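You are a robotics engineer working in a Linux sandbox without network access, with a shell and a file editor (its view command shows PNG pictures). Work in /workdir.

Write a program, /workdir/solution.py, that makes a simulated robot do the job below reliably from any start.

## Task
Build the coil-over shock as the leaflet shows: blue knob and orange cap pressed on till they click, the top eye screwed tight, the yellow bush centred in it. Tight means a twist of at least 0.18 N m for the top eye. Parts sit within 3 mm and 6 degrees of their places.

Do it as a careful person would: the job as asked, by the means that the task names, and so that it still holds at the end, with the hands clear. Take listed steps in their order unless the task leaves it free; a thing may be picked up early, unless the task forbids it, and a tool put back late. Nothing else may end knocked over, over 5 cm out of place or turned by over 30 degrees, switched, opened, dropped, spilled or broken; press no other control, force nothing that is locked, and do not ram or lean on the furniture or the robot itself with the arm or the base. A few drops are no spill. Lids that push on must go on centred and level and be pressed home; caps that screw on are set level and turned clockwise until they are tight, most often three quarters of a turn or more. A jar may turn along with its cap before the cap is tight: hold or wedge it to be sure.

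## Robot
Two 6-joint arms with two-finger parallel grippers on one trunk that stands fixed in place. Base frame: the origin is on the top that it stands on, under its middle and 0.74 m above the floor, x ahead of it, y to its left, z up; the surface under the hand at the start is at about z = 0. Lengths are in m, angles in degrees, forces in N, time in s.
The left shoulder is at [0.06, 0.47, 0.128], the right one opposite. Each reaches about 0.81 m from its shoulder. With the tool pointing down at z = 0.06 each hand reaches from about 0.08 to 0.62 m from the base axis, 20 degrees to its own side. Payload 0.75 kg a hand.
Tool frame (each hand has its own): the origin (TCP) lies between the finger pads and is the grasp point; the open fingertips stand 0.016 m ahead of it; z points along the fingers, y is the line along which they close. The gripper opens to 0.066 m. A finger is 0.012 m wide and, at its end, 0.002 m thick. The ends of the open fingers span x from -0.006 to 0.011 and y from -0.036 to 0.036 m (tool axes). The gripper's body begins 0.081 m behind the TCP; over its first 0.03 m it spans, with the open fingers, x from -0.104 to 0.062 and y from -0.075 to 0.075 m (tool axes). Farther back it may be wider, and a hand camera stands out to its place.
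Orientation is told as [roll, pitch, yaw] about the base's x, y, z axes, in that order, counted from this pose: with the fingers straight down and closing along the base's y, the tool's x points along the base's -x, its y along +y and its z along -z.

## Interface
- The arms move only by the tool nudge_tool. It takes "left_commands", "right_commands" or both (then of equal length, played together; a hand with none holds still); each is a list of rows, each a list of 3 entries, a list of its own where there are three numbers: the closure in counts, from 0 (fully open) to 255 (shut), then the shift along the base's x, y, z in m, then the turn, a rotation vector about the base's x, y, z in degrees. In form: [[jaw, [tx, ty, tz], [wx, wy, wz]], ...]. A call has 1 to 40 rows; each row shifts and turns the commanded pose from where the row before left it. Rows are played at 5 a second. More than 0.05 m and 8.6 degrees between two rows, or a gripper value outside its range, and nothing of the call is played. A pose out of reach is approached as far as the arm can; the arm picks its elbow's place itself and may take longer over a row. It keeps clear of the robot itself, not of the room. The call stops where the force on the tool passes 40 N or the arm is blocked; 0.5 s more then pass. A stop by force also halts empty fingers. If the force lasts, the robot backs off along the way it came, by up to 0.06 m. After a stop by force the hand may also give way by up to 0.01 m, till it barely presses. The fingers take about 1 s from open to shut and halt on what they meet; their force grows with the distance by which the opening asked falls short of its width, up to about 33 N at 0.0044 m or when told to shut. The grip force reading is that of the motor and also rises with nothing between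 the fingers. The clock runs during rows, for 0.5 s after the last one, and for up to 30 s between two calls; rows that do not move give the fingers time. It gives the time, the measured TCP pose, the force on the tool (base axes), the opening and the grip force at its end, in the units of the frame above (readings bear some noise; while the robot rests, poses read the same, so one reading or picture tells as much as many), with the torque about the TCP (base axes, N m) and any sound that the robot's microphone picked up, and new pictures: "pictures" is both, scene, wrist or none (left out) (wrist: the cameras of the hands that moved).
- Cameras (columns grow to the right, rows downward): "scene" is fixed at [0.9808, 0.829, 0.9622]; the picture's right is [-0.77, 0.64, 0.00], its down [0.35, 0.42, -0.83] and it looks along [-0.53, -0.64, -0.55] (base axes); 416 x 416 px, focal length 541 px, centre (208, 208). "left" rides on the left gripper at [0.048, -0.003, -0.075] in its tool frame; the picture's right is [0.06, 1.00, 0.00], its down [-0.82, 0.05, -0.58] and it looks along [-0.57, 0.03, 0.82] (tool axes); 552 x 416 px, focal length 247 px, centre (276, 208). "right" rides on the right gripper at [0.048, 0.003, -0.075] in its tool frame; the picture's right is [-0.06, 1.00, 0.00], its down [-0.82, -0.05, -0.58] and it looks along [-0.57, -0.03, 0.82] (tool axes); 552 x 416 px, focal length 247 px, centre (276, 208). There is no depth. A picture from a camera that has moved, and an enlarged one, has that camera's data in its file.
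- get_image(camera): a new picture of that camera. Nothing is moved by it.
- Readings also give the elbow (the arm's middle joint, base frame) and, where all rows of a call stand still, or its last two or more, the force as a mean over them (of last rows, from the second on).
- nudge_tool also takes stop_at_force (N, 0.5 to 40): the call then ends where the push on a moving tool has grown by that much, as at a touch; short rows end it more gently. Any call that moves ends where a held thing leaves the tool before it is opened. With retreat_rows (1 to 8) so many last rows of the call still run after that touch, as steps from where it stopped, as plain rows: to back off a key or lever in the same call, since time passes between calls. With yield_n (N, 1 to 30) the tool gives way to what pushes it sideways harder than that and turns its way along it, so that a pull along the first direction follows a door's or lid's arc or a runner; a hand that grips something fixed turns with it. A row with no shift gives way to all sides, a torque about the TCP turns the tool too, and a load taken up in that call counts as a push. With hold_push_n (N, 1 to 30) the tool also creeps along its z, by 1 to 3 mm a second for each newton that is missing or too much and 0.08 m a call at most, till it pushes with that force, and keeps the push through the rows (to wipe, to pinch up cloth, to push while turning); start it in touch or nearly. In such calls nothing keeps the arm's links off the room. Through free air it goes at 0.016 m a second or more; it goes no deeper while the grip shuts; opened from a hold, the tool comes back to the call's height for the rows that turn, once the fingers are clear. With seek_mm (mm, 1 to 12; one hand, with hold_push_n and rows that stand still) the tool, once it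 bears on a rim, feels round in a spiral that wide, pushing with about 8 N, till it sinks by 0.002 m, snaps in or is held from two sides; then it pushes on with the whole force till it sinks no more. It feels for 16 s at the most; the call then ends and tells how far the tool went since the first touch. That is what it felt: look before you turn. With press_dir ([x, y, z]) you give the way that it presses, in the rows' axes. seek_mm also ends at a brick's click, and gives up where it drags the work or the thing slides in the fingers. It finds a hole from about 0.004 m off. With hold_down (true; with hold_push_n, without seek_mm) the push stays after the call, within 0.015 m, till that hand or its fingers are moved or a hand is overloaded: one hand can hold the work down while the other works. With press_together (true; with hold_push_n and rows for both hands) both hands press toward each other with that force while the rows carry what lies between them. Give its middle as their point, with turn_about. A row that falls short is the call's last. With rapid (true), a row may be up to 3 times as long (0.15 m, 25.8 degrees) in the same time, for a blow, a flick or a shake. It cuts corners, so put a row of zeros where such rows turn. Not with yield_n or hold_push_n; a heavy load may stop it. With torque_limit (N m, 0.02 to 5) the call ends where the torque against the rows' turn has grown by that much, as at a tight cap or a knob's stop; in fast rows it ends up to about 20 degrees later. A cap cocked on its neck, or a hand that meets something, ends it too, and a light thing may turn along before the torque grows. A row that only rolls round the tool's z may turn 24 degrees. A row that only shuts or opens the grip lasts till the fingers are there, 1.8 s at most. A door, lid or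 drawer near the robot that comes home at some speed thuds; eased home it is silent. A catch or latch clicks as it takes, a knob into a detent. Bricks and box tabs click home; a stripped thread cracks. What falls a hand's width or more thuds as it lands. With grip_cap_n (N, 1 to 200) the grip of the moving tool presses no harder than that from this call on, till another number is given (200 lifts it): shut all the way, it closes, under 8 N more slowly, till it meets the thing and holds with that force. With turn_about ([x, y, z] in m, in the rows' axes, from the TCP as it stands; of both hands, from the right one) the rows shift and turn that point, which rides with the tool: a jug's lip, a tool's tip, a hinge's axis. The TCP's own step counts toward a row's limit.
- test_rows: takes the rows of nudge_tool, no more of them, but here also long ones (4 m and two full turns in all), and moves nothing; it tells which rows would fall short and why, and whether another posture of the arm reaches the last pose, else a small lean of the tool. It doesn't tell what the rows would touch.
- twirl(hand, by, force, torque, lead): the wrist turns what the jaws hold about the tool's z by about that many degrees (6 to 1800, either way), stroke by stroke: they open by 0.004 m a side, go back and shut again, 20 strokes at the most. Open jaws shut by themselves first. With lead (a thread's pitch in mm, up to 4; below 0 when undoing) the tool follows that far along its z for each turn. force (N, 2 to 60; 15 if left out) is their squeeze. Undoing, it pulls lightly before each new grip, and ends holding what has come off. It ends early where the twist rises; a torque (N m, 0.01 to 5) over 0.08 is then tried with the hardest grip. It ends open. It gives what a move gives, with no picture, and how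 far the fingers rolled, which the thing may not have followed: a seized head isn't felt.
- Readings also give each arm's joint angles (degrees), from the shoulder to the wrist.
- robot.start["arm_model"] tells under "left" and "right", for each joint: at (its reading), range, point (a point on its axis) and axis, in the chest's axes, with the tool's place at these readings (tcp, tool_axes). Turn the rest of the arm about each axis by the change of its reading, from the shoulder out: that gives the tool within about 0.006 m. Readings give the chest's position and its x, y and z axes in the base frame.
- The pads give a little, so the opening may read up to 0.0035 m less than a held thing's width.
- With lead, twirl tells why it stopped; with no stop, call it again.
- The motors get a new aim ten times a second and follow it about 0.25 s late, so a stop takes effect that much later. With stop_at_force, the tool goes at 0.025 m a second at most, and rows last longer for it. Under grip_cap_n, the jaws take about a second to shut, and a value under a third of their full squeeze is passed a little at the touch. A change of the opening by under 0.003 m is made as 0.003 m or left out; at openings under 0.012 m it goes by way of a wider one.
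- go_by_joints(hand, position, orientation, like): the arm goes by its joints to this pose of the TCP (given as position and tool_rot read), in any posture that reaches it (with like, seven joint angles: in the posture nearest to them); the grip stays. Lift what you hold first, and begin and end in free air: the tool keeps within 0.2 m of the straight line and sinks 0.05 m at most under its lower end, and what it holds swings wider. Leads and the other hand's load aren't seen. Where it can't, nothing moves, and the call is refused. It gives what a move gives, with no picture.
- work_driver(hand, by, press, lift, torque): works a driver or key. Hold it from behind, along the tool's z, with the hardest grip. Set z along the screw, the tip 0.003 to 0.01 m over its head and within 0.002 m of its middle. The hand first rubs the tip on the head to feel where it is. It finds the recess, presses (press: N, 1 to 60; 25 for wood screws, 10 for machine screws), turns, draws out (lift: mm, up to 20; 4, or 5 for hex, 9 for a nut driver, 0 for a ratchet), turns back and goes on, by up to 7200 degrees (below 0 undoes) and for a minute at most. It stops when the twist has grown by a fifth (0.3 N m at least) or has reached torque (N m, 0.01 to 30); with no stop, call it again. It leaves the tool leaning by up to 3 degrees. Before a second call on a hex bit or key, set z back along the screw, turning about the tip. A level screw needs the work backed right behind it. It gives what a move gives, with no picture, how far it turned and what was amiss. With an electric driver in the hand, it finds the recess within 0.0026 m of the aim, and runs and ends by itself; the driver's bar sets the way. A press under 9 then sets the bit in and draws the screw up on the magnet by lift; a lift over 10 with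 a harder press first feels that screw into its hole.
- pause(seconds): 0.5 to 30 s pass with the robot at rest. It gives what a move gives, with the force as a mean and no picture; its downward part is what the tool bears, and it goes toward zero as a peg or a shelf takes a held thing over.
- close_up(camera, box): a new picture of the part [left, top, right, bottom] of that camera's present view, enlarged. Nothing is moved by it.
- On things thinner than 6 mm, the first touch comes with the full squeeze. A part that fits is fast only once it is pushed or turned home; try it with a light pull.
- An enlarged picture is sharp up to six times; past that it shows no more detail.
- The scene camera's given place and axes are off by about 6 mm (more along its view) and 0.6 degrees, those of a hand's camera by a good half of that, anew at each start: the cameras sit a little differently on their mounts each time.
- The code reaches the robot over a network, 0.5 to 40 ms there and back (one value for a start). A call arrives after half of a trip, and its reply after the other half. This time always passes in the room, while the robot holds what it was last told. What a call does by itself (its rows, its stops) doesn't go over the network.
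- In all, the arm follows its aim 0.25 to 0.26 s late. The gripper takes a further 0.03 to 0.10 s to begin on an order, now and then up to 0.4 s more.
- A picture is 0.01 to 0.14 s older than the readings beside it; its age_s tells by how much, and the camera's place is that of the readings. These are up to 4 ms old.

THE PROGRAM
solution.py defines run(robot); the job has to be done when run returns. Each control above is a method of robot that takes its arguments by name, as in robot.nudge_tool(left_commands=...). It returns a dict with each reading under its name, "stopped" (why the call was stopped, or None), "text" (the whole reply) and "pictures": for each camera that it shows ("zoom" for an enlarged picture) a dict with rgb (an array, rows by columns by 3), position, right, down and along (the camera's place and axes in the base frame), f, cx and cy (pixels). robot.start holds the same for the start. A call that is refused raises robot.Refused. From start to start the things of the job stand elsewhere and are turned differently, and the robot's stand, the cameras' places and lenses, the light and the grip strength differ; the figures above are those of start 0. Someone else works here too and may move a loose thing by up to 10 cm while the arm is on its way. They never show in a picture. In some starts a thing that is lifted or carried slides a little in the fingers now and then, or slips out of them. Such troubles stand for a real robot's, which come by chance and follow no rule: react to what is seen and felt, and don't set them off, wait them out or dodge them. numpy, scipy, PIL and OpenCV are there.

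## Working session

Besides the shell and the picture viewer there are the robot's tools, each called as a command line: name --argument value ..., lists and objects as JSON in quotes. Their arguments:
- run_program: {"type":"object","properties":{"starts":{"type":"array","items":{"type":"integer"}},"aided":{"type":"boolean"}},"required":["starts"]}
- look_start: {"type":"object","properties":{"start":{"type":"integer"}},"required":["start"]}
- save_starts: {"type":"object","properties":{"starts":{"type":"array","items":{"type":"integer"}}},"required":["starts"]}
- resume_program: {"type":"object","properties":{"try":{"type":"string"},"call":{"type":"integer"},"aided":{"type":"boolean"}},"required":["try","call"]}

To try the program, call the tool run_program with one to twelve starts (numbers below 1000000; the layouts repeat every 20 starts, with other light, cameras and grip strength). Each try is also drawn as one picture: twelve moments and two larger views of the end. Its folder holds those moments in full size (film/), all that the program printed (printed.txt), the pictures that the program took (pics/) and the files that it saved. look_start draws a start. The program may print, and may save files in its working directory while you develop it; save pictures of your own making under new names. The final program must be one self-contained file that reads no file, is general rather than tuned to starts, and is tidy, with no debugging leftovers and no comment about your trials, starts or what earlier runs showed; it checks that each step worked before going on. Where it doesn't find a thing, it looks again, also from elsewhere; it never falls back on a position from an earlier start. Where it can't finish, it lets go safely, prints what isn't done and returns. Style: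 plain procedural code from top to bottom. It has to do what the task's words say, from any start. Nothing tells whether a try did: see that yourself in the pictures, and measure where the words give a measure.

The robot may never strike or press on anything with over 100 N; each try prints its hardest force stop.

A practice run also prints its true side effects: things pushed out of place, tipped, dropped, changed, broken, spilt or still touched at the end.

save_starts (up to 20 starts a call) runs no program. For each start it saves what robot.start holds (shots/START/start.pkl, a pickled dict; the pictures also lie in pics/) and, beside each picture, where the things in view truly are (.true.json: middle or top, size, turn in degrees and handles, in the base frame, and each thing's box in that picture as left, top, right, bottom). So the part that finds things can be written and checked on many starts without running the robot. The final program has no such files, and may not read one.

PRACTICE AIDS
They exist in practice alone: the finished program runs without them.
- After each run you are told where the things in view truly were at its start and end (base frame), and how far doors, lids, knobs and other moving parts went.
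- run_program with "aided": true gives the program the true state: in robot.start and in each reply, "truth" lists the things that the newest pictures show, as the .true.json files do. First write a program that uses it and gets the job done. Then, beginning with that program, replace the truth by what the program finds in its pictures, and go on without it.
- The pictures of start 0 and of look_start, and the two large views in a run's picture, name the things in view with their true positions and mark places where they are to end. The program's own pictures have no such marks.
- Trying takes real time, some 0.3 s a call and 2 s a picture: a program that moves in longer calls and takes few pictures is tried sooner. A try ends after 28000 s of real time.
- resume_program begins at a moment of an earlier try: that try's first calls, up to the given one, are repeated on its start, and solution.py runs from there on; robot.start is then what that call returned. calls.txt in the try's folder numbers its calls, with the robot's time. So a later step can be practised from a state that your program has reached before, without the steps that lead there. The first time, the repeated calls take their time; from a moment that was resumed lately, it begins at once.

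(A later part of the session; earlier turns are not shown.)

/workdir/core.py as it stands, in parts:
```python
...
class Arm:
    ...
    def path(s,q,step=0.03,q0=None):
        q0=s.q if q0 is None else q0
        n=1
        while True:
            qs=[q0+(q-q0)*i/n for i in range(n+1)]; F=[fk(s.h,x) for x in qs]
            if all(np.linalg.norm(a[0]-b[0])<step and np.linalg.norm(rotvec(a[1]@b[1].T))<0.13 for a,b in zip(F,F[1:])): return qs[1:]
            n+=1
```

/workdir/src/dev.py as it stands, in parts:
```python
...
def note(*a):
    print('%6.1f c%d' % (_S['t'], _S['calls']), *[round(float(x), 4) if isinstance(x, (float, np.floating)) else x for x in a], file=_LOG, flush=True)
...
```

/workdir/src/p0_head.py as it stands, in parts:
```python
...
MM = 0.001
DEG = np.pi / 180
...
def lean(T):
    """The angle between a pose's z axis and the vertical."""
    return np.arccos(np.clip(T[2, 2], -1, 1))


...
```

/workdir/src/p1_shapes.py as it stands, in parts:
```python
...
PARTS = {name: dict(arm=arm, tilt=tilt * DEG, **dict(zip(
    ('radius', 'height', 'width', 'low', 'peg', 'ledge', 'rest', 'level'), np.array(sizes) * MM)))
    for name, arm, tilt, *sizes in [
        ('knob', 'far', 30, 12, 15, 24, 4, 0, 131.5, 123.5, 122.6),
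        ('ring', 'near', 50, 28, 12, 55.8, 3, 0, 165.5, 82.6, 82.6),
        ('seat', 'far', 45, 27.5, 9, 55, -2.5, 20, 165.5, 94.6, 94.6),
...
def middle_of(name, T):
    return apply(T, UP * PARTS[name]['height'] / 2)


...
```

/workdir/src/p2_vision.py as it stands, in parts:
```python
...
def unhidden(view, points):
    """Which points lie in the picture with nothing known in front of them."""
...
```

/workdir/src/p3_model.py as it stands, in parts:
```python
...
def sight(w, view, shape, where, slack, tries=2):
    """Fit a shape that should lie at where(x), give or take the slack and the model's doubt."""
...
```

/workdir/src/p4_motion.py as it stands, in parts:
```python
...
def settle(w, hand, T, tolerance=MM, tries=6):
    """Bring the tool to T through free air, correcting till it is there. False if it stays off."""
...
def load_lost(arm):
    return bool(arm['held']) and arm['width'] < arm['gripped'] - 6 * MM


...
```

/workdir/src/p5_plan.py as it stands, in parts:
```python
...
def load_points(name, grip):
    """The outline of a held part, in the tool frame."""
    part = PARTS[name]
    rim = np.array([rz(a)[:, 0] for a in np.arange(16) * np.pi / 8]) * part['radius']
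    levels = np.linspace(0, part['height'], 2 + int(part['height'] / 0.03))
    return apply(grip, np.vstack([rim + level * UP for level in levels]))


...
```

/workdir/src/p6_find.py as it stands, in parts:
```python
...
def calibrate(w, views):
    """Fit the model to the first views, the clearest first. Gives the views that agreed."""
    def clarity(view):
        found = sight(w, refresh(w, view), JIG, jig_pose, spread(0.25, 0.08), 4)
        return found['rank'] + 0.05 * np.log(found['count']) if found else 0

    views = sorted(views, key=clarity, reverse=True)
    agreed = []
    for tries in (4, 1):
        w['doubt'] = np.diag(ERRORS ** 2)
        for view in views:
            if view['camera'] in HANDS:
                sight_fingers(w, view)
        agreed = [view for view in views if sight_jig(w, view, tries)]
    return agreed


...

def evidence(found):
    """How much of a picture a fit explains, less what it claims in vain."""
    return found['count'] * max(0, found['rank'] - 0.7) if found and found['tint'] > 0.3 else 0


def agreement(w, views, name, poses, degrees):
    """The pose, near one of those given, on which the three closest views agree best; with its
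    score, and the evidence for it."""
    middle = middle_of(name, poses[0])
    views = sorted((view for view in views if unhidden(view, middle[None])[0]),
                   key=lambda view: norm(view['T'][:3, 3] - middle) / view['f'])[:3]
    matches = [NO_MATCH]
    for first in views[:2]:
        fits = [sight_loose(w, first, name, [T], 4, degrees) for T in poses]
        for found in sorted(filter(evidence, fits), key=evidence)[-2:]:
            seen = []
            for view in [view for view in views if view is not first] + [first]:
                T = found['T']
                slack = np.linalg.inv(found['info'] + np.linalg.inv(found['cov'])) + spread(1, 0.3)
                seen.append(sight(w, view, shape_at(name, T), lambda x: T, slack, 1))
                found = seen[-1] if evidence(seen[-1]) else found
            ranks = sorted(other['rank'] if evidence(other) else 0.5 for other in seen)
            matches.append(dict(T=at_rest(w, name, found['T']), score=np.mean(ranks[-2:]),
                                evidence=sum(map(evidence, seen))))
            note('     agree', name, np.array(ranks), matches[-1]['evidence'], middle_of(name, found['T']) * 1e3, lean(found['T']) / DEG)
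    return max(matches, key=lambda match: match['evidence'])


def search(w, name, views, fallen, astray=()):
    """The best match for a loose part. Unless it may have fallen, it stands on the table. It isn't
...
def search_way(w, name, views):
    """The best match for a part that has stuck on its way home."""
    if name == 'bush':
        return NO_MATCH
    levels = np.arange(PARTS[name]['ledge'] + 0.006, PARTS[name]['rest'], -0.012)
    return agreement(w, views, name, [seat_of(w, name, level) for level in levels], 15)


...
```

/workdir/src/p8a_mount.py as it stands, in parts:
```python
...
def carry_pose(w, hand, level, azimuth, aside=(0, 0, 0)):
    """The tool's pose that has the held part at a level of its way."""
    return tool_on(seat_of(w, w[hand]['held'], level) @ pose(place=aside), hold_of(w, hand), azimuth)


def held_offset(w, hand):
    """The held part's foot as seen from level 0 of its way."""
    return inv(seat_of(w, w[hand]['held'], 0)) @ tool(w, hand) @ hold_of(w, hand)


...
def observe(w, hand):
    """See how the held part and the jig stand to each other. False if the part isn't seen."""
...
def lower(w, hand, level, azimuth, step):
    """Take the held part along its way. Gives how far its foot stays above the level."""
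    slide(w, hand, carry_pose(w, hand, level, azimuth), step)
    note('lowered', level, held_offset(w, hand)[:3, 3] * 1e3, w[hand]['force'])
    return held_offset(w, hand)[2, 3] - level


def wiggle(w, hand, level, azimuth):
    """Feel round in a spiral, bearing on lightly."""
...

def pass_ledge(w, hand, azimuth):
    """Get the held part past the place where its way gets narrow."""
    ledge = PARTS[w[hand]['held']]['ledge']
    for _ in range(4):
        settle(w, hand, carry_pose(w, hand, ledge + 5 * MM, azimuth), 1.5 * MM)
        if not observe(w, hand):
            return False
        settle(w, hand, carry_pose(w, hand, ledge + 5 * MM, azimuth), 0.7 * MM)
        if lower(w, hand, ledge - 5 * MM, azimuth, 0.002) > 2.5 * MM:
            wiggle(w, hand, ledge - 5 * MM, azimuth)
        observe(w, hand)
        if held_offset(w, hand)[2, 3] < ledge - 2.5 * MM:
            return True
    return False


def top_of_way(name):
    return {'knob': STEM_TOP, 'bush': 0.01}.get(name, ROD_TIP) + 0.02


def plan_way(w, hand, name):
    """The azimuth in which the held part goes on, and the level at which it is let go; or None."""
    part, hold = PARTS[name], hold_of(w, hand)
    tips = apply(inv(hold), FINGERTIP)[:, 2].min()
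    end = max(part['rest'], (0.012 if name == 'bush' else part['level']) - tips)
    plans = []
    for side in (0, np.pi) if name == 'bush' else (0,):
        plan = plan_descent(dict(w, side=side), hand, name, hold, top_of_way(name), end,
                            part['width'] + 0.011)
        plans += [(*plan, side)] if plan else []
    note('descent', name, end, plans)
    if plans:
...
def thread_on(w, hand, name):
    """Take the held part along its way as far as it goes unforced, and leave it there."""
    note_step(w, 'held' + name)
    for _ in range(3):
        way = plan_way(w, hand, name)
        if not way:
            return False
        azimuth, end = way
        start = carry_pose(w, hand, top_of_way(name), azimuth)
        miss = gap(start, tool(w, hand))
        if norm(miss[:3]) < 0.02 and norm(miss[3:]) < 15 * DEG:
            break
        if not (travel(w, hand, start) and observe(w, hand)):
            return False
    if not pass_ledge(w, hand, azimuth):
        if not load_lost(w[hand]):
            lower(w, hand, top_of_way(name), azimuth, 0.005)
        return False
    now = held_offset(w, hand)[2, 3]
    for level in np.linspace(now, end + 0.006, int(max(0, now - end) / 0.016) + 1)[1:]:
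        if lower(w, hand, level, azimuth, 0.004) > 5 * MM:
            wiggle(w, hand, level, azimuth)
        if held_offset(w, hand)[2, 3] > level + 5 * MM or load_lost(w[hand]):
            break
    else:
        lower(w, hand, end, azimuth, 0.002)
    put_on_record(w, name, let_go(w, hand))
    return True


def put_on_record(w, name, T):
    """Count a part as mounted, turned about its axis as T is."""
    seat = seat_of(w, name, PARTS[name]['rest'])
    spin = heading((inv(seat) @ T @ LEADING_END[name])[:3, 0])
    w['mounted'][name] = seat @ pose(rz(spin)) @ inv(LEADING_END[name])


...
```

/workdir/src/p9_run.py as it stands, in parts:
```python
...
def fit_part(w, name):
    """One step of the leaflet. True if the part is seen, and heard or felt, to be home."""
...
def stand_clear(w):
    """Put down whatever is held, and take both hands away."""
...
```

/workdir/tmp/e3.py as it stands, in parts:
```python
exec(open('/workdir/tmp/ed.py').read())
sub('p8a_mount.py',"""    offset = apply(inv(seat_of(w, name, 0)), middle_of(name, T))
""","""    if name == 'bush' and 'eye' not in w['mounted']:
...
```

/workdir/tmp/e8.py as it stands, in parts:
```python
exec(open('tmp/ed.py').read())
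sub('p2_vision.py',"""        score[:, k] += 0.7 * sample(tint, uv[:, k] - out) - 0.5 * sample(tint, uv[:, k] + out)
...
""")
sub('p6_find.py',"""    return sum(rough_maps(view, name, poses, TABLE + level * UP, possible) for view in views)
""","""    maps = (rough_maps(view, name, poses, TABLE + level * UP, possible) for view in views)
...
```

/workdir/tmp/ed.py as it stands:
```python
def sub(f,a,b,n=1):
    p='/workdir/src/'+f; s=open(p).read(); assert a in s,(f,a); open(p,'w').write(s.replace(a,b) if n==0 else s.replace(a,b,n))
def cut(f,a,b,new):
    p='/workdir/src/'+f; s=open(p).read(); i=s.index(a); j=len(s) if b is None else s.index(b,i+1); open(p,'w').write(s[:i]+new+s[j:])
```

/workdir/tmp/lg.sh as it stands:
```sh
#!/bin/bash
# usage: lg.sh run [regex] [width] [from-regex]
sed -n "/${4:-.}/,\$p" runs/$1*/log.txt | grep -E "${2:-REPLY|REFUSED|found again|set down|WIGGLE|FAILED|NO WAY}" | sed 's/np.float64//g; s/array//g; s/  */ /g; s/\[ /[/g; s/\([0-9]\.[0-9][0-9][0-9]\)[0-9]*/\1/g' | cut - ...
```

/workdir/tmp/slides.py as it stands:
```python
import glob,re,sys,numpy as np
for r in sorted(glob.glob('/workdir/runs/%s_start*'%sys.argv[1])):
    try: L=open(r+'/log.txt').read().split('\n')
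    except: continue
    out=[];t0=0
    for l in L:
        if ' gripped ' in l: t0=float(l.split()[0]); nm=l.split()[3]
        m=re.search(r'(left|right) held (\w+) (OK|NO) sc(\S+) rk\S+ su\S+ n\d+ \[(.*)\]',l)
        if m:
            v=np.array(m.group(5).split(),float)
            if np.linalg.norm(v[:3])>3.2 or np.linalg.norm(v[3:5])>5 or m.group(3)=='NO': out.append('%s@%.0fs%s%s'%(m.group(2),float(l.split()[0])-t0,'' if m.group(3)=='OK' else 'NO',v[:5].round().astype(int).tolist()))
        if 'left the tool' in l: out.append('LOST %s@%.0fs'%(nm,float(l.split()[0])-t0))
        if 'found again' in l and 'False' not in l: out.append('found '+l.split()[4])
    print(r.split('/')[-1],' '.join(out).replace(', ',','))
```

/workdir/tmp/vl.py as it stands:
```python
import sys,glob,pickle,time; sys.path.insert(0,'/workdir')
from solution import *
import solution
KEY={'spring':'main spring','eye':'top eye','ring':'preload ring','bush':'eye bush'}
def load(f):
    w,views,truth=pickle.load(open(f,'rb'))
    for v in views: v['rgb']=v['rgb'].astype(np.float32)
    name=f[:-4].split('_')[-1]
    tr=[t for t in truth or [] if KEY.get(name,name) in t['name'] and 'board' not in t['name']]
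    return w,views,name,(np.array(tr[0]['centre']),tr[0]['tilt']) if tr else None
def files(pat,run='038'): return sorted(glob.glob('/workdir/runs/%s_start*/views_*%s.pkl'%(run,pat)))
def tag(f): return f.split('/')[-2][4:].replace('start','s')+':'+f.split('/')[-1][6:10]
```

```bash
cd /workdir && python3 tmp/slides.py '039*'; tmp/lg.sh 039_start63 '.' 190 'STEP ring' | grep -v -E "agree|route|settle" | head -70
```

```text
039_start21 helper@16s[0,0,-3,0,0] cone@2s[-6,2,-3,0,1] perch@7s[0,-1,-3,-3,-1]
039_start45 cone@2s[2,3,-1,-2,2] perch@7s[0,-2,-5,-2,-1]
039_start61 knob@2s[-2,2,0,1,0] coupler@4s[-1,0,-6,0,0] cone@2s[-3,-3,-2,1,-1]
039_start63 knob@2s[-1,3,-1,1,0] found ring found ring found ring found ring found ring found ring found ring found ring found ring
039_start64 cap@2s[1,-3,-3,1,0] cone@2s[0,-4,-2,1,-1] cone@9s[2,0,-4,0,0]
039_start67 helper@9s[0,0,-4,-2,-1] coupler@10s[1,-1,-5,-1,0] cone@2s[-1,-4,-1,0,0]
039_start69 cone@2s[-1,-4,-1,0,0]
039_start71 cone@2s[-3,2,-1,-1,-1]
039_start75 found coupler cone@2s[1,3,-1,-1,1]
039_start76 knob@2s[2,-3,1,0,0] ring@2s[2,-1,-5,-1,0] helper@11s[1,1,-6,0,0] LOST spring@2s found spring LOST spring@2s found spring found cone cone@2s[2,-4,-2,2,0]
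 98.1 c73 ======== STEP ring
 98.1 c73 plan ring 2 {'hand': 'left', 'across': ([-0.38, 0.92, 0. ]), 'tilt': 0.872, 'low': (0.003), 'ease': (0.731), 'grip': ([[-0.59, -0.25, -0.77, 0.01],
 [-0.38, 0.92, 0. , 0. ],
 [0.71, 0.29, -0.64, 0.02],
 [0. , 0. , 0. , 1. ]])}
 100.1 c74 travel right [0.3 -0.47 0.32] (2, ([2.37, -20.52, 93.15, -4.95, 106.25, 0.28]))
 103.1 c76 travel left [0.13 0.21 0.05] (4, ([-99.19, 13.49, 125.41, 35.75, 80.28, -148.12]))
 108.5 c81 see#66 left ring OK sc0.63 rk1.28 su2.3 n296 [-1.44 1.29 -1.29 -0.1 0.34 0.05]
 110.0 c83 see#67 left ring OK sc0.61 rk1.17 su0.1 n324 [0.24 0.18 0.08 -0.03 0.15 -0.01]
 116.8 c89 gripped ring 0.054 [0.03 -0.07 -0.58 -0.18 0.21 0.11]
 118.7 c91 see#68 left held ring OK sc0.72 rk1.28 su0.2 n356 [0.57 0.3 0.12 -0.11 -0.35 0. ]
 118.7 c91 ======== STEP heldring
 118.7 c91 descent ring 0.082 [((1.326), (4.996), (0.104), 0)]
 118.7 c91 travel left [0.17 0.1 0.3 ] (4, ([-70.8 , -23.83, 113.67, -6.46, 42.52, -0.28]))
 125.1 c97 see#69 left held ring OK sc0.75 rk1.29 su1.0 n352 [0.54 -0.51 0.19 -0.44 -0.16 -0. ]
 125.1 c97 see#70 left jig NO sc0.65 rk0.97 su0.4 n40 [0.87 0.3 0. 0.01 -0.07 0.02]
 125.1 c97 see#71 scene jig OK sc0.78 rk1.21 su0.2 n265 [-0.06 -0.03 -0.08 0.01 -0.02 0. ]
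 125.1 c97 see#72 scene held ring OK sc0.79 rk1.44 su1.0 n262 [-0.42 0.79 0.12 0.1 0.02 0.01]
 125.1 c97 observed [0.38 -3.58 276.24] [-0.03 -0.56]
 125.1 c97 descent ring 0.082 [((1.139), (4.996), (0.104), 0)]
 132.4 c104 see#73 left held ring OK sc0.73 rk1.26 su0.1 n315 [-0.09 -0.21 0.03 -0.1 -0.11 -0. ]
 132.4 c104 see#74 left jig OK sc0.73 rk1.17 su2.4 n216 [0.27 0.98 -0.09 -0.09 -0.12 0.02]
 132.4 c104 see#75 scene jig OK sc0.72 rk1.19 su0.3 n622 [-0.13 -0.01 -0.04 0. 0.03 0. ]
 132.4 c104 see#76 scene held ring OK sc0.77 rk1.38 su1.0 n246 [-0.13 0.43 0.17 0.18 -0.07 0.01]
 132.4 c104 observed [-0.03 -1.01 171.2 ] [-0.19 -0.05]
 138.4 c109 lowered 0.160 [0.18 -1.76 162.38] [-0.4 0.3 4.2]
 138.4 c111 see#77 left held ring OK sc0.72 rk1.25 su0.1 n311 [-0.09 0.1 -0.04 -0.18 0.24 0. ]
 138.4 c111 see#78 left jig OK sc0.77 rk1.22 su2.8 n256 [0.07 0.48 -0.11 -0.1 -0.09 -0.01]
 138.4 c111 see#79 scene jig OK sc0.73 rk1.20 su0.2 n710 [-0.06 0.04 -0.03 0.02 0.03 -0.01]
 138.4 c111 see#80 scene held ring OK sc0.77 rk1.38 su1.5 n220 [-0.13 0.44 0.22 0.17 -0.13 0. ]
 138.4 c111 observed [0.02 -1.71 162.62] [0.12 0.1 ]
 140.7 c112 lowered 0.145 [0.78 -2.45 156.7 ] [-2.1 4.8 12.1]
 140.7 c112 WIGGLE
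 149.3 c115 ======== STEP onring
 149.3 c117 see#81 scene mounted ring NO sc0.16 rk0.25 su5.0 n228 [0.23 -2.49 -5.49 0.44 0.33 -0.06]
 149.3 c117 see#82 left mounted ring NO sc0.17 rk0.19 su0.3 n35 [-0.37 -0.58 1.3 -0.1 0.11 -0.01]
 149.3 c117 measured ring []
 149.3 c119 see#83 scene mounted ring OK sc0.78 rk1.32 su14.1 n298 [0.36 0.52 4.61 17.62 4.75 -0.01]
 149.3 c119 see#84 left mounted ring OK sc0.68 rk1.21 su14.3 n141 [0.23 -1.06 4.48 17.6 4.76 -0.03]
 149.3 c119 measured ring [74.61 74.48]
 154.3 c120 travel left [0.19 0.16 0.19] (3, ([-68.03, 1.35, 96.87, 1.15, 91.39, 36.36]))
 157.9 c124 travel left [0.12 0.14 0.19] (3, ([-74.12, 1.24, 97.05, -11.1 , 91.54, -38.88]))
 161.3 c128 travel left [0.3 0.47 0.32] (3, ([2.49, -19.14, 92.3 , -5.64, 108.65, -1.44]))
 165.2 c132 candidate ring [284. 60. 27.9] 0.790 0
 165.2 c132 candidate ring [-76. 208. 27.9] 0.763 0
 165.2 c132 candidate ring [-88. 192. 27.9] 0.705 0
 165.2 c132 candidate ring [356. 300. 27.9] 0.626 0
 165.2 c132 candidate ring [84. -24. 27.9] 0.577 0.617
 165.2 c132 candidate ring [188. -24. 38.3] 0.570 0
 165.2 c132 candidate ring [-72. -268. 27.9] 0.543 0
 165.2 c132 travel left [0.22 0.32 0.3 ] (1, ([-40.8 , -16.97, 95.12, -5.04, 115.57, -20.84]))
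 170.6 c134 travel left [0.27 0.18 0.31] (1, ([-51.07, -1.1 , 75.8 , -5.31, 102.04, 23.82]))
 171.9 c136 travel left [0.14 0.18 0.31] (1, ([-70.31, -32.34, 111.22, -6.18, 67.94, -0.27]))
 173.4 c138 travel left [0.11 0.14 0.31] (1, ([-79.08, -7.52, 83.22, -5.13, 101.15, -31.15]))
 174.8 c140 travel left [0.12 0.28 0.3 ] (1, ([-70.78, -19.42, 97.84, -4.72, 118.39, -0.73]))
 176.0 c143 candidate ring [-108. 276. 27.9] 1.087 0.803
 176.0 c143 candidate ring [-120. 240. 27.9] 0.989 0.687
 176.0 c143 candidate ring [-120. 216. 27.9] 0.968 0.785
 176.0 c143 candidate ring [224. 16. 38.3] 0.840 0
 176.0 c143 candidate ring [-120. 160. 27.9] 0.821 0
 176.0 c143 candidate ring [116. 112. 38.3] 0.815 0
 176.0 c143 candidate ring [200. -196. 39.9] 0.799 0
 183.2 c144 travel left [-0.04 0.29 0.22] (2, ([-123.12, -25.67, 118.56, 1.58, 96.87, 38.53]))
 185.7 c147 travel left [-0.1 0.34 0.22] (2, ([-133.05, -25.74, 118.67, -11.29, 97.02, -41.76]))
 188.3 c150 travel left [0.3 0.47 0.32] (3, ([2.49, -19.14, 92.3 , -5.64, 108.65, -1.44]))
 193.2 c154 found again ring 0 0
 193.2 c154 travel right [0.2 -0.3 0.3] (1, ([51.28, -17.28, 95.21, -4.35, 112.98, 20.41]))
 196.1 c156 travel right [0.25 -0.16 0.31] (1, ([61.06, -1.17, 75.86, -4.5 , 99.18, -24.85]))
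 197.5 c158 travel right [0.12 -0.18 0.31] (1, ([81.3 , -31.8 , 110.35, -4.83, 65.21, 0.47]))
 199.0 c160 travel right [0.08 -0.14 0.31] (1, ([88.88, -6.75, 81.99, -4.31, 98.47, 30.02]))
```

View /workdir/runs/039_start63/film.png

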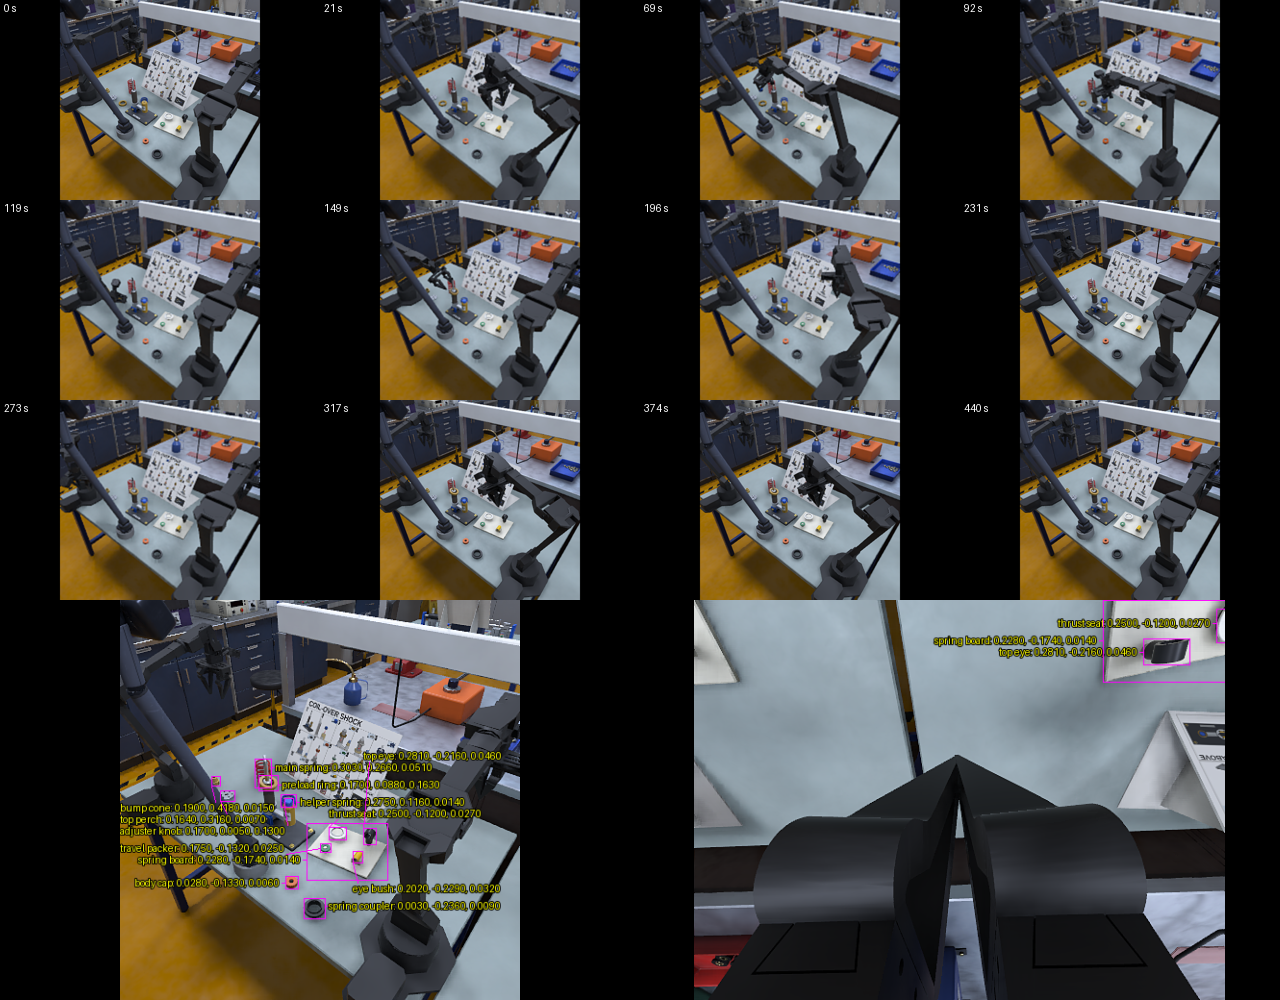

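```bash
cd /workdir && tmp/lg.sh 039_start63 'agree|found again|plan|travel.*NO' 150 'STEP onring' | awk '{ if ($0 ~ /agree/) { if ($0 ~ /\[1[5-8][0-9][. ]/) print } else print }' | head -30; tmp/lg.sh 039_start63 '.' 190 'STEP heldring' | grep -E "settle|lowered|observed|REPLY" | head; ls runs/039_start63/*.pkl | head -8
```

```text
 193.2 c154 found again ring 0 0
 222.5 c179 found again ring 0 0
 250.3 c201 found again ring 0 0
 280.6 c226 found again ring 0 0
 308.0 c248 found again ring 0 0
 337.9 c273 found again ring 0 0
 365.1 c295 found again ring 0 0
 395.2 c320 found again ring 0 0
 439.6 c358 found again ring 0 0
 125.1 c97 observed [0.38 -3.58 276.24] [-0.03 -0.56]
 132.4 c102 settle 5 [-0.19 0.17 -0.43 0.04 0.13 0.12] [0.14 -0.04 0.13 0. -0.17 0. ]
 132.4 c104 observed [-0.03 -1.01 171.2 ] [-0.19 -0.05]
 136.6 c108 settle 4 [-0.04 0.05 0.38 -0.07 -0.03 -0.17] [0. 0.18 0.21 0. -0.13 0. ]
 138.4 c109 lowered 0.160 [0.18 -1.76 162.38] [-0.4 0.3 4.2]
 138.4 c111 observed [0.02 -1.71 162.62] [0.12 0.1 ]
 140.7 c112 lowered 0.145 [0.78 -2.45 156.7 ] [-2.1 4.8 12.1]
runs/039_start63/state_heldknob_41.pkl
runs/039_start63/state_heldring_91.pkl
runs/039_start63/state_knob_27.pkl
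runs/039_start63/state_onknob_55.pkl
runs/039_start63/state_onring_115.pkl
runs/039_start63/state_ring_73.pkl
runs/039_start63/views_0027_survey.pkl
runs/039_start63/views_0132_wide_ring.pkl
```

```bash
cd /workdir && python3 - <<'E'
import cv2,glob,numpy as np
fs=[glob.glob('runs/039_start63/see/%03d_*'%n)[0] for n in (77,80,83,84)]
ims=[cv2.imread(f) for f in fs]; ims=[cv2.resize(i,(int(i.shape[1]*400/i.shape[0]),400)) for i in ims]
cv2.imwrite('tmp/o.png',np.hstack(ims))
E
for r in 039_start{21,45,61,63,64,67,69,71,75,76} 037_start{40,42,46,48,50,52,53,54,57,58,59}; do echo -n "$r: "; sed -n '/STEP heldring/,/STEP onring/p' runs/$r/log.txt | grep -E "lowered" | sed 's/.*lowered [0-9.]* //; s/  */ /g' | cut -d']' -f1 | tr '\n' ' ' | cut -c1-150; echo; done
```

```text
039_start21: [ 0.11 0.65 162.66 [ 0.12 -0.66 149.43 [ -0.01 -0.78 130.33 [ 0.07 -0.56 113.74 [ -0.02 -0.92 106.7  

039_start45: [ -0.17 -0.14 160.63 [ -0.25 0.12 142.3  [ 0.03 -0.13 125.62 [ -0.1 0.1 107.7 [-0.36 -0.19 89.7  [-0.57 -0.12 83.14 

039_start61: [ 0.14 -1.12 159.21 [ 0.01 -0.68 141.57 [ -0.09 -0.63 123.62 [ 0.04 -0.72 105.69 [-0.57 -0.46 88.21 [-0.53 -0.96 83.  

039_start63: [ 0.18 -1.76 162.38 [ 0.78 -2.45 156.7  

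039_start64: [ -0.03 0.08 160.46 [ -0.48 0.44 146.44 [ -0.14 0.06 129.73 [ -0.15 0.21 113.21 [-0.32 0.31 95.94 [-0.48 0.54 90.75 

039_start67: [ -0.05 -0.12 160.58 [ 0.27 -0.46 144.29 [ 1.18 -0.17 127.79 [ 0.7 0.2 110.57 [ 0.86 -0.02 104.11 

039_start69: [ 1.13 0.46 162.03 [ 0.7 0.14 146.47 [ 2.07 -0.15 126.19 [ 4.67 -0.56 109.6  [-0.55 0.37 90.65 [-2.1 1.33 87.08 

039_start71: [ -0.11 -0.23 161.99 [ 0.02 -1.01 147.46 [ -0.25 -1.32 127.91 [ -0.18 -1.59 110.69 [-0.8 -1.8 91.38 [-0.65 -1.74 85.67 

039_start75: [ -0.29 -0.2 163.48 [ 0.05 0.75 163.93 [ 0.09 1.06 164.12 [ -0.53 -0.38 164.19 [ 0.35 -1.16 150.81 [ 0.21 -1.15 132.54 [ 0.25 -1.25 116.2  [ 0.13 -1.1

039_start76: [ 0.09 0.33 161.42 [ 0.64 0.14 144.31 [ 2.21 -0.06 129.17 [ 6. -0.7 112.81 [ 7.67 -0.83 106.09 

037_start40: [ 0.46 0.12 162.05 [ -0.3 0.51 146.99 [ 0.27 0.21 131.58 [ -0.12 0.33 113.84 [ -0.24 0.35 108.48 

037_start42: [ -0.52 -1.15 161.74 [ 0.16 -0.4 150.43 [ 0.73 -0.39 129.1  [ 2.06 -0.27 113.25 [ 2.39 -0.52 107.8  

037_start46: [ 0.79 -0.28 159.26 [ 0.36 -0.47 141.2  [ 2.17 -0.27 125.47 [ 6.03 -0.46 108.99 [-0.73 0.61 88.53 [-4.59 3.1 87.41 

037_start48: [ -0.17 -1.12 161.53 [ 0.12 -1.36 145.11 [ 0. -1.83 125.22 [ -0.3 -1.51 108.55 [-1.46 -1.77 91.38 [-1.81 -2.16 86.26 

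037_start50: [ -0.47 -0.37 161.15 [ 0.4 0.17 145.11 [ 0.6 0.05 127.59 [ 0.19 -0.11 110.86 [ 0.45 -0.21 104.72 

037_start52: [ -0.65 -0.1 161.53 [ -0.29 -0.44 143.4  [ -0.55 -1.07 125.24 [ 0.19 -0.22 106.84 [-0.21 -0.73 89.61 [-0.32 -0.49 83.22 

037_start53: [ 0.36 -0.62 162.15 [ 0.08 -1.23 147.12 [ 0.24 -1.1 129.41 [ 0.7 -1.11 112.07 [ 0.35 -1.05 105.94 

037_start54: [ -0.21 0.4 159.79 [ 0.1 -0.08 141.16 [ 0.42 -0.08 124.22 [ 1.64 -0.04 105.85 [-0.12 0.42 87.5  [-0.48 0.41 83.2  

037_start57: [ 0.5 -0.43 161.88 [ 0.23 0.19 147.18 [ 0.27 0.72 126.76 [ 0.27 0.55 108.85 [-0.63 0.89 91.03 [ 0.02 0.63 85.76 

037_start58: [ -0.25 -0.45 159.47 [ 0.06 -0.94 144.77 [ 0.34 -0.84 128.26 [ 0.54 -0.81 111.26 [ 0.73 -0.57 106.44 

037_start59: [ 0.58 0.55 161.16 [ 0.03 -0.2 143.15 [ 0.82 0.5 124.71 [ 2.1 0.32 106.01 [ 4.21 0.27 90.57 [ 5.84 -0.45 86.  
```

View /workdir/tmp/o.png

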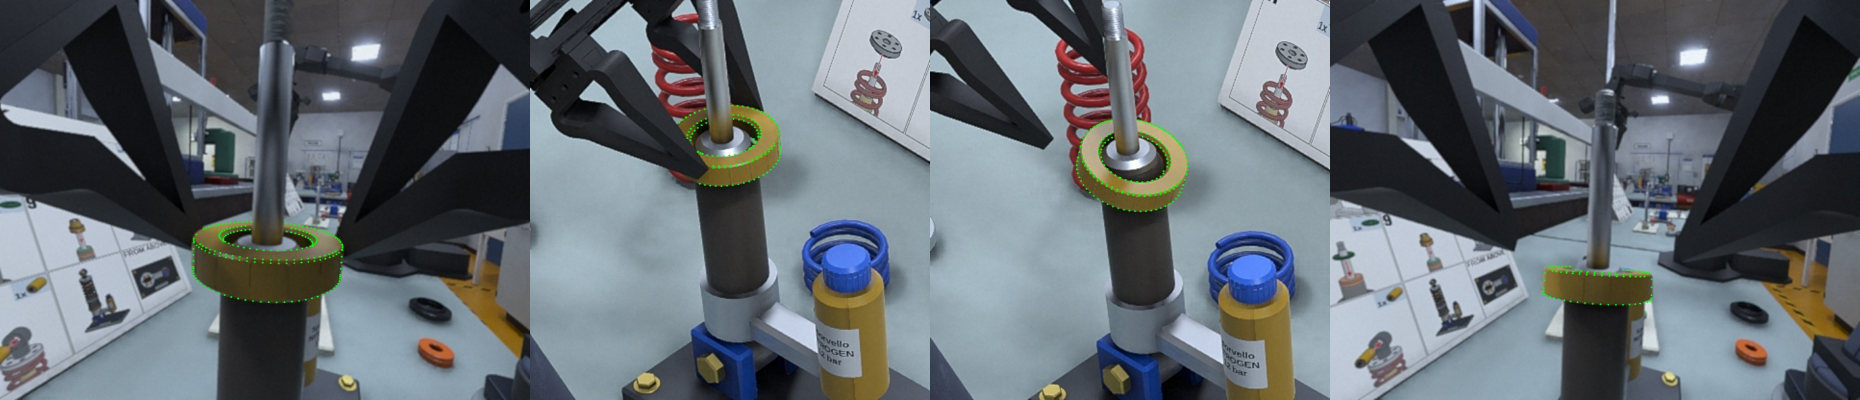

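```bash
cd /workdir && cat > tmp/ledge.py <<'E'
import glob,re,sys,collections,numpy as np
sys.path.insert(0,'/workdir'); from solution import PARTS
D=collections.defaultdict(list); W=collections.Counter(); late=[]
for r in sorted(sum([glob.glob('/workdir/runs/%s_start*'%a) for a in sys.argv[1:]],[])):
    name=None; rows=[]
    for l in open(r+'/log.txt'):
        m=re.search(r'STEP (held|on)(\w+)',l)
        if m and m.group(1)=='held': name=m.group(2); rows=[]; continue
        if m and name:
            obs=[i for i,x in enumerate(rows) if x[0]=='o']
            if obs:
                v=rows[obs[-1]][1]; D[name].append((PARTS[name]['ledge']*1e3-v[2],np.hypot(v[3],v[4]),np.hypot(v[0],v[1]),sum(x[0]=='l' for x in rows[:obs[-1]])))
                W[name]+=any(x[0]=='w' for x in rows[:obs[-1]])
                if any(x[0]=='w' for x in rows[obs[-1]:]): late.append((r[-11:],name,[round(x[1][2]) if x[0]=='l' else 'W' for x in rows[obs[-1]+1:]]))
            name=None
        if not name: continue
        nums=lambda: np.array(re.findall(r'-?\d+\.?\d*(?:e-?\d+)?',l[l.index('['):]),float)
        if ' observed ' in l: rows.append(('o',nums()))
        if ' lowered ' in l: rows.append(('l',nums()))
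        if 'WIGGLE' in l: rows.append(('w',))
for n,v in D.items():
    v=np.array(v); print('%8s n%d depth min/med %.1f %.1f lean med/max %.1f %.1f off med/max %.1f %.1f tries>1: %d max %d wiggled %d'%(n,len(v),v[:,0].min(),np.median(v[:,0]),np.median(v[:,1]),v[:,1].max(),np.median(v[:,2]),v[:,2].max(),(v[:,3]>1).sum(),v[:,3].max(),W[n]))
for x in late: print(*x)
E
python3 tmp/ledge.py 037 039; tmp/lg.sh 039_start75 'lowered|observed|WIGG|settle' 120 'STEP heldring' | head -22
```

```text
    knob n22 depth min/med 3.0 5.0 lean med/max 0.3 0.6 off med/max 0.4 1.2 tries>1: 0 max 1 wiggled 0
    ring n22 depth min/med 2.6 4.0 lean med/max 0.2 0.7 off med/max 0.6 1.7 tries>1: 1 max 4 wiggled 1
    seat n22 depth min/med 3.5 4.6 lean med/max 0.3 0.6 off med/max 0.5 2.0 tries>1: 0 max 1 wiggled 1
  helper n21 depth min/med 2.8 5.2 lean med/max 0.3 0.6 off med/max 0.6 1.2 tries>1: 0 max 1 wiggled 0
 coupler n21 depth min/med 2.8 5.2 lean med/max 0.4 1.9 off med/max 0.6 1.1 tries>1: 0 max 1 wiggled 2
     cap n21 depth min/med 3.5 5.8 lean med/max 0.5 1.3 off med/max 0.7 1.6 tries>1: 0 max 1 wiggled 0
  packer n21 depth min/med 2.7 5.2 lean med/max 0.5 1.3 off med/max 0.6 1.9 tries>1: 1 max 2 wiggled 4
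    cone n21 depth min/med 2.6 4.1 lean med/max 0.4 2.2 off med/max 0.8 1.7 tries>1: 0 max 1 wiggled 0
  spring n20 depth min/med 3.5 5.2 lean med/max 0.2 0.3 off med/max 0.7 1.4 tries>1: 0 max 1 wiggled 0
   perch n20 depth min/med 3.8 5.5 lean med/max 0.2 0.5 off med/max 0.6 1.1 tries>1: 0 max 1 wiggled 0
     eye n20 depth min/med 2.8 5.3 lean med/max 0.3 3.2 off med/max 0.7 1.9 tries>1: 2 max 2 wiggled 6
    bush n20 depth min/med 3.2 4.7 lean med/max 0.5 1.1 off med/max 0.4 1.2 tries>1: 0 max 1 wiggled 6
037_start40 cap [234, 234, 'W', 205, 192, 177, 'W', 169]
037_start40 packer [240, 'W', 219, 199, 195]
037_start42 ring [150, 'W', 129, 113, 108]
037_start42 packer [240, 'W', 216, 199, 191]
037_start42 cone [242, 228, 'W', 207, 189, 184]
037_start45 packer [240, 'W', 219, 199, 193]
037_start46 coupler [153, 'W', 129, 122]
037_start46 cap [234, 'W', 205, 191, 172, 167]
037_start48 cone [245, 'W', 222, 205, 188, 181]
037_start50 packer [240, 'W', 215, 199, 191]
037_start52 seat [154, 'W', 140, 134]
037_start52 packer [240, 'W', 218, 199, 194]
037_start54 seat [157, 'W']
039_start21 packer [239, 'W', 214, 194, 190]
039_start45 seat [155, 'W']
039_start45 packer [241, 'W', 218, 201, 193]
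039_start45 cone [238, 224, 210, 'W', 192, 185]
039_start63 ring [157, 'W']
039_start64 packer [241, 'W', 221, 202, 194]
039_start64 cone [241, 226, 'W', 206, 190, 185]
039_start75 ring [151, 'W', 133, 116, 'W', 110]
039_start75 cone [242, 227, 'W', 207, 190, 184]
039_start76 coupler [149, 'W', 130, 124]
039_start76 packer [241, 234, 'W', 213, 199, 194]
 131.0 c104 observed [0.37 2.64 289.87] [-0.26 1.58]
 134.7 c105 settle 1 [0.51 0.93 -0.62 -0.03 0.32 -0.1 ] [-0.09 0.04 -0.1 0. 0.02 0. ]
 134.7 c107 observed [-0.51 -1.87 171.53] [-0.29 -0.1 ]
 140.6 c113 settle 5 [-0.99 -0.81 0.8 -0.31 0.03 -0.19] [-0.02 0.37 0. 0. 0.03 0. ]
 142.6 c114 lowered 0.160 [-0.29 -0.2 163.48] [-0.8 -1.1 3.3]
 142.6 c114 WIGGLE
 147.5 c117 observed [1.15 -0.78 164.18] [-0.2 0.61]
 149.9 c119 settle 2 [-0.25 -0.66 0.56 0.02 0.11 0.14] [0.02 0.29 -0.04 0. 0.05 0. ]
 149.9 c121 observed [0.18 0.46 170.19] [-0.15 0.11]
 149.9 c121 settle 0 [-0.14 -0.5 0.32 0.11 0.15 0.14] [0.02 0.29 -0.04 0. 0.05 0. ]
 152.1 c122 lowered 0.160 [0.05 0.75 163.93] [1.1 -1.2 4.9]
 152.1 c122 WIGGLE
 157.1 c125 observed [0.16 2.07 163.79] [0.09 0.47]
 158.5 c126 settle 1 [-0.98 -0.54 0.64 -0.35 -0.11 0.02] [0.08 0.33 -0.12 0. 0.19 0. ]
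 158.5 c128 observed [0.73 0.4 170.01] [0.07 -0.18]
 159.8 c129 settle 1 [-0.21 0.07 -0.31 -0.02 -0.02 0.03] [0.1 0.33 -0.16 0. 0.22 0. ]
 161.8 c130 lowered 0.160 [0.09 1.06 164.12] [0.9 -1.1 4. ]
 161.8 c130 WIGGLE
 166.7 c133 observed [-0.41 0.73 163.43] [-0.1 0.67]
 168.1 c134 settle 1 [0.02 -0.02 -1.07 -0.17 0.09 0.17] [0.1 0.31 -0.28 0. 0.35 0. ]
 168.1 c136 observed [0. -0.54 171.67] [-0.13 -0.02]
 171.4 c139 settle 3 [-0.27 -0.2 -0.1 0.01 0.01 0.09] [0.19 0.27 0.02 0. 0.27 0. ]
```

```bash
cd /workdir && cat > tmp/e9.py <<'E'
exec(open('tmp/ed.py').read())
cut('p8a_mount.py','def pass_ledge','def top_of_way','''def pass_ledge(w, hand, azimuth):
    """Get the held part, all round, past the place where its way gets narrow."""
    part = PARTS[w[hand]['held']]
    above, depth = part['ledge'] + 5 * MM, (9 if part['radius'] > 0.02 else 5) * MM
    for _ in range(4):
        settle(w, hand, carry_pose(w, hand, above, azimuth), 1.5 * MM)
        if not observe(w, hand):
            return False
        settle(w, hand, carry_pose(w, hand, above, azimuth), 0.7 * MM)
        if lower(w, hand, part['ledge'] - depth, azimuth, 0.002) > depth / 3 + MM:
            wiggle(w, hand, part['ledge'] - depth, azimuth)
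        observe(w, hand)
        offset = held_offset(w, hand)
        if offset[2, 3] + 0.6 * part['radius'] * lean(offset) < part['ledge'] - depth / 2 + 0.3 * MM:
            return True
    return False


def descend(w, hand, end, azimuth):
    """Take the held part on down its way, as far as it goes unforced. False if it gets cocked."""
    now = held_offset(w, hand)[2, 3]
    for level in np.linspace(now, end + 0.006, int(max(0, now - end) / 0.016) + 1)[1:]:
        if lower(w, hand, level, azimuth, 0.004) > 5 * MM:
            wiggle(w, hand, level, azimuth)
        if held_offset(w, hand)[2, 3] > level + 5 * MM or load_lost(w[hand]):
            return not observe(w, hand) or lean(held_offset(w, hand)) < 7 * DEG
    lower(w, hand, end, azimuth, 0.002)
    return True


''')
cut('p8a_mount.py',"    if not pass_ledge(w, hand, azimuth):","    put_on_record(w, name, let_go","""    if not (pass_ledge(w, hand, azimuth) and descend(w, hand, end, azimuth)):
        if not load_lost(w[hand]):
            lower(w, hand, top_of_way(name), azimuth, 0.005)
        return False
""")
sub('p6_find.py',"def evidence(found):",'''def may_show(view, name, T):
    """Whether a good share of a part at T would be in sight."""
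    return unhidden(view, load_points(name, T)).mean() > 0.4


def evidence(found):''')
sub('p6_find.py',"if unhidden(view, middle[None])[0]),","if may_show(view, name, poses[0])),")
sub('p6_find.py',"""for view in views
            if unhidden(view, middle_of(name, T)[None])[0]]""","""for view in views if may_show(view, name, T)]""")
E
python3 tmp/e9.py; python3 build.py
cat > tmp/t19.py <<'E'
exec(open('/workdir/tmp/vl.py').read())
np.set_printoptions(precision=2,suppress=True)
for f in files('wide_ring','039')[:3]:
    w,views,name,tr=load(f); t=time.time()
    m=search_way(w,name,views); print(tag(f),m['score'],m['T'] is not None and (middle_of(name,m['T'])*1e3,lean(m['T'])/DEG),time.time()-t)
E
python3 tmp/t19.py | cut -c1-150; tmp/lg.sh 039_start76 'REPLY|REFUSED|found again|set down|WIGGLE|FAILED|NO WAY|gripped|plan s|plan c|astray|held spring' 150 'STEP spring' | head -40
```

```text
2320 lines; long: 
   0.0 c0      agree ring [1.36 1.39 1.5 ] 439.5811 [170.68  91.08 163.8 ] 18.3479
   0.0 c0      agree ring [1.36 1.39 1.5 ] 439.5413 [170.68  91.08 163.8 ] 18.3453
   0.0 c0      agree ring [1.36 1.4  1.5 ] 440.4063 [170.07  91.37 163.17] 17.9775
   0.0 c0      agree ring [1.36 1.4  1.5 ] 440.6363 [170.05  91.38 163.19] 18.0092
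s63:0132 1.451956939258094 (array([170.05,  91.38, 163.19]), np.float64(18.00923218295951)) 2.0656158924102783
   0.0 c0      agree ring [1.33 1.34 1.42] 272.392 [170.32  90.58 161.98] 17.609
   0.0 c0      agree ring [1.34 1.34 1.42] 274.2423 [170.39  90.3  161.67] 17.4601
   0.0 c0      agree ring [1.34 1.34 1.42] 273.4858 [170.8   90.4  161.29] 17.6526
   0.0 c0      agree ring [1.31 1.33 1.42] 269.823 [170.57  90.64 161.82] 18.0282
s63:0143 1.3793851668216806 (array([170.39,  90.3 , 161.67]), np.float64(17.460128269747948)) 1.3989157676696777
   0.0 c0      agree ring [1.32] 16.8002 [167.41  91.57 169.16] 2.9822
   0.0 c0      agree ring [1.35] 16.9107 [169.75  93.63 165.9 ] 1.9816
s63:0165 1.3504126041342464 (array([169.75,  93.63, 165.9 ]), np.float64(1.9815871549546087)) 0.296558141708374
 817.5 c600 plan spring 2 {'hand': 'right', 'across': ([-1. , 0.04, 0. ]), 'tilt': 0.523, 'low': (0.078), 'ease': (0.973), 'grip': ([[-0.87, -0. , -0.
 828.7 c608 gripped spring 0.054 [0.43 0.17 0.72 0.22 -0.25 -0.01]
 830.7 c610 see#227 right held spring OK sc0.72 rk1.30 su1.0 n514 [-0.78 0.04 0.27 -0.03 0.13 2.08]
 835.2 c615 see#228 right held spring OK sc0.78 rk1.36 su0.8 n513 [0.35 0.37 -0.06 0.1 0.02 1.62]
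 835.2 c615 see#231 scene held spring OK sc0.80 rk1.40 su13.7 n698 [-0.76 1.41 -1.24 -0.24 -0.02 0.73]
 839.5 c619 see#232 right held spring OK sc0.75 rk1.30 su0.6 n503 [0.19 -0.18 0.36 0.19 -0.04 1.23]
 839.5 c619 see#235 scene held spring OK sc0.82 rk1.44 su5.4 n667 [0.69 0.35 -0.63 -0.25 -0.1 -0.34]
 843.8 c624 see#236 right held spring OK sc0.74 rk1.30 su1.0 n490 [-0.55 -0.42 0.22 0.09 0.08 0.86]
 843.8 c624 see#239 scene held spring OK sc0.82 rk1.44 su3.6 n660 [0.25 0.4 -0.54 -0.19 -0.03 -0.29]
 866.2 c642 gripped perch 0.053 [-0.14 -0.52 -1.38 -0.3 -0.24 0.14]
 909.6 c683 gripped eye 0.031 [0.7 0.81 -1.59 0.06 -0.09 0. ]
 923.5 c698 WIGGLE
1109.8 c751 REPLY nudge_tool stopped in row 27 (right hand): the torque grew by the amount asked; the commanded pose is now the measured one
1145.0 c784 gripped bush 0.018 [0.89 -0.26 -0.15 -0.24 -0.19 -0.12]
```

```bash
cd /workdir && tmp/lg.sh 039_start76 'REPLY|REFUSED|found again|set down|WIGGLE|FAILED|NO WAY|gripped|plan |astray|held spring|STEP' 150 'STEP cone' | head -42; echo "/workdir/runs/039_start63/state_onring_115.pkl /workdir/tmp/r1.py" > resume.txt; cat > tmp/r1.py <<'E'
note('RESULT', fit_part(w,'ring')); stand_clear(w)
E
```

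```text
 451.6 c369 ======== STEP cone
 451.6 c369 plan cone 0 None
 471.4 c381 gripped spring 0.054 [0.51 0.16 0.04 0.16 -0.01 0.24]
 473.4 c383 see#181 right held spring OK sc0.78 rk1.35 su0.4 n524 [-0.06 0.06 0.87 -0.04 -0.07 0.77]
 473.4 c383 set down spring [0.05 -0.25 0. ] 0.043
 474.9 c385 see#182 right held spring OK sc0.78 rk1.35 su0.3 n530 [0.43 0.07 -0.09 0.02 -0.09 1.1 ]
 482.9 c389 plan cone 0 None
 494.9 c397 gripped spring 0.054 [-0.26 0.12 -0.2 -0.01 0.01 -0.13]
 496.9 c399 see#185 right held spring OK sc0.78 rk1.33 su0.4 n525 [0.26 -0.08 0.65 0.09 -0.01 1.06]
 496.9 c399 set down spring [0.05 -0.25 0. ] 0.038
 498.4 c401 see#186 right held spring OK sc0.77 rk1.33 su0.4 n517 [-0. -0.05 -0.21 -0.01 0.06 1.72]
 505.9 c405 plan cone 0 None
 519.3 c414 gripped spring 0.054 [0.04 -0.27 0.43 0.05 -0.07 0.37]
 521.3 c416 see#189 right held spring OK sc0.78 rk1.34 su0.6 n518 [0.4 -0.07 0.96 -0.13 -0.19 0.71]
 521.3 c416 set down spring [0.05 -0.25 0. ] 0.110
 522.7 c418 see#190 right held spring OK sc0.77 rk1.33 su0.3 n525 [-0.42 0.11 -0.17 0.03 0.08 0.83]
 531.3 c423 plan cone 0 None
 544.6 c432 gripped spring 0.054 [0.17 -0.3 -0.55 -0.16 0.03 -0.05]
 547.0 c433 REPLY nudge_tool stopped in row 7 (right hand): the held thing left the tool; the commanded pose is now the measured one
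 581.1 c455 found again spring 1.412 (([53.64, -246.03, 51. ]), (0.0))
 581.1 c455 plan cone 0 None
 608.7 c464 gripped spring 0.054 [0.29 0.22 -0.42 -0.15 0.03 -0.17]
 610.7 c466 see#195 right held spring OK sc0.77 rk1.34 su0.3 n517 [-0.17 0.18 0.55 0.11 0.08 0.81]
 610.7 c466 set down spring [0.05 -0.25 0. ] 0.004
 612.4 c468 see#196 right held spring OK sc0.78 rk1.34 su0.5 n519 [0.25 -0.14 -0.34 -0.01 0.01 1.67]
 619.9 c472 plan cone 0 None
 633.2 c481 gripped spring 0.054 [0.17 0.25 -0.61 0.18 0.02 0.02]
 635.1 c483 see#199 right held spring OK sc0.78 rk1.36 su0.1 n514 [0.06 -0.53 -0.22 -0.05 -0. -0.09]
 635.1 c483 set down spring [0.06 -0.25 0. ] 0.001
 636.8 c485 see#200 right held spring OK sc0.77 rk1.34 su0.2 n514 [0.31 -0.11 0.28 -0.02 -0.01 0.53]
 644.3 c489 plan cone 0 None
 656.4 c497 gripped spring 0.054 [-0.34 0.56 -0.09 0.09 -0.02 0.27]
 658.8 c498 REPLY nudge_tool stopped in row 7 (right hand): the held thing left the tool; the commanded pose is now the measured one
 692.2 c520 found again spring 1.419 (([54.77, -250.33, 51. ]), (0.0))
 692.2 c520 plan cone 0 None
 715.8 c526 travel right [0.03 -0.4 0.19] NO WAY
 715.8 c526 travel right [-0. -0.43 0.16] NO WAY
 715.8 c526 travel right [0.07 -0.36 0.2 ] NO WAY
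 715.8 c526 travel right [-0.03 -0.46 0.13] NO WAY
 719.4 c530 travel right [0.11 -0.41 0.19] NO WAY
 719.4 c530 travel right [0.13 -0.45 0.16] NO WAY
 719.4 c530 travel right [0.09 -0.36 0.2 ] NO WAY
```

resume_program --try "039_start63" --call 115

```text
start 63: the program ran to its end; ended at 244 s after 76 calls; force stops 0; side effects: none; picture: runs/040_start63/film.png
truly, at the start (base frame, m): preload ring middle [0.166, 0.216, 0.006], turned -54.0 degrees; thrust seat middle [0.25, -0.12, 0.027], turned -81.0 degrees; helper spring middle [0.275, 0.116, 0.014], turned -81.0 degrees; spring coupler middle [0.003, -0.236, 0.009], turned -123.0 degrees; travel packer middle [0.175, -0.132, 0.025], turned -81.0 degrees; bump cone middle [0.19, 0.418, 0.015], turned -126.0 degrees; main spring middle [0.303, 0.266, 0.051], turned -96.0 degrees; top perch middle [0.164, 0.316, 0.007], turned -104.0 degrees; eye bush middle [0.202, -0.229, 0.032], turned -81.0 degrees; body cap middle [0.028, -0.133, 0.006], turned -94.0 degrees; top eye middle [0.281, -0.216, 0.046], turned -81.0 degrees; leaflet middle [0.48, 0.054, 0.133], turned -95.0 degrees; spring board middle [0.228, -0.174, 0.014], turned -81.0 degrees
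truly, at the end (base frame, m): preload ring middle [0.17, 0.09, 0.088], turned -105.0 degrees; thrust seat middle [0.25, -0.12, 0.027], turned -81.0 degrees; helper spring middle [0.275, 0.116, 0.014], turned -81.0 degrees; spring coupler middle [0.003, -0.236, 0.009], turned -123.0 degrees; travel packer middle [0.175, -0.132, 0.025], turned -81.0 degrees; bump cone middle [0.19, 0.418, 0.015], turned -126.0 degrees; main spring middle [0.303, 0.266, 0.051], turned -96.0 degrees; top perch middle [0.164, 0.316, 0.007], turned -104.0 degrees; eye bush middle [0.202, -0.229, 0.032], turned -81.0 degrees; body cap middle [0.028, -0.133, 0.006], turned -94.0 degrees; top eye middle [0.281, -0.216, 0.046], turned -81.0 degrees; adjuster knob middle [0.17, 0.005, 0.13], turned -151.0 degrees; spring board middle [0.228, -0.174, 0.014], turned -81.0 degrees
```

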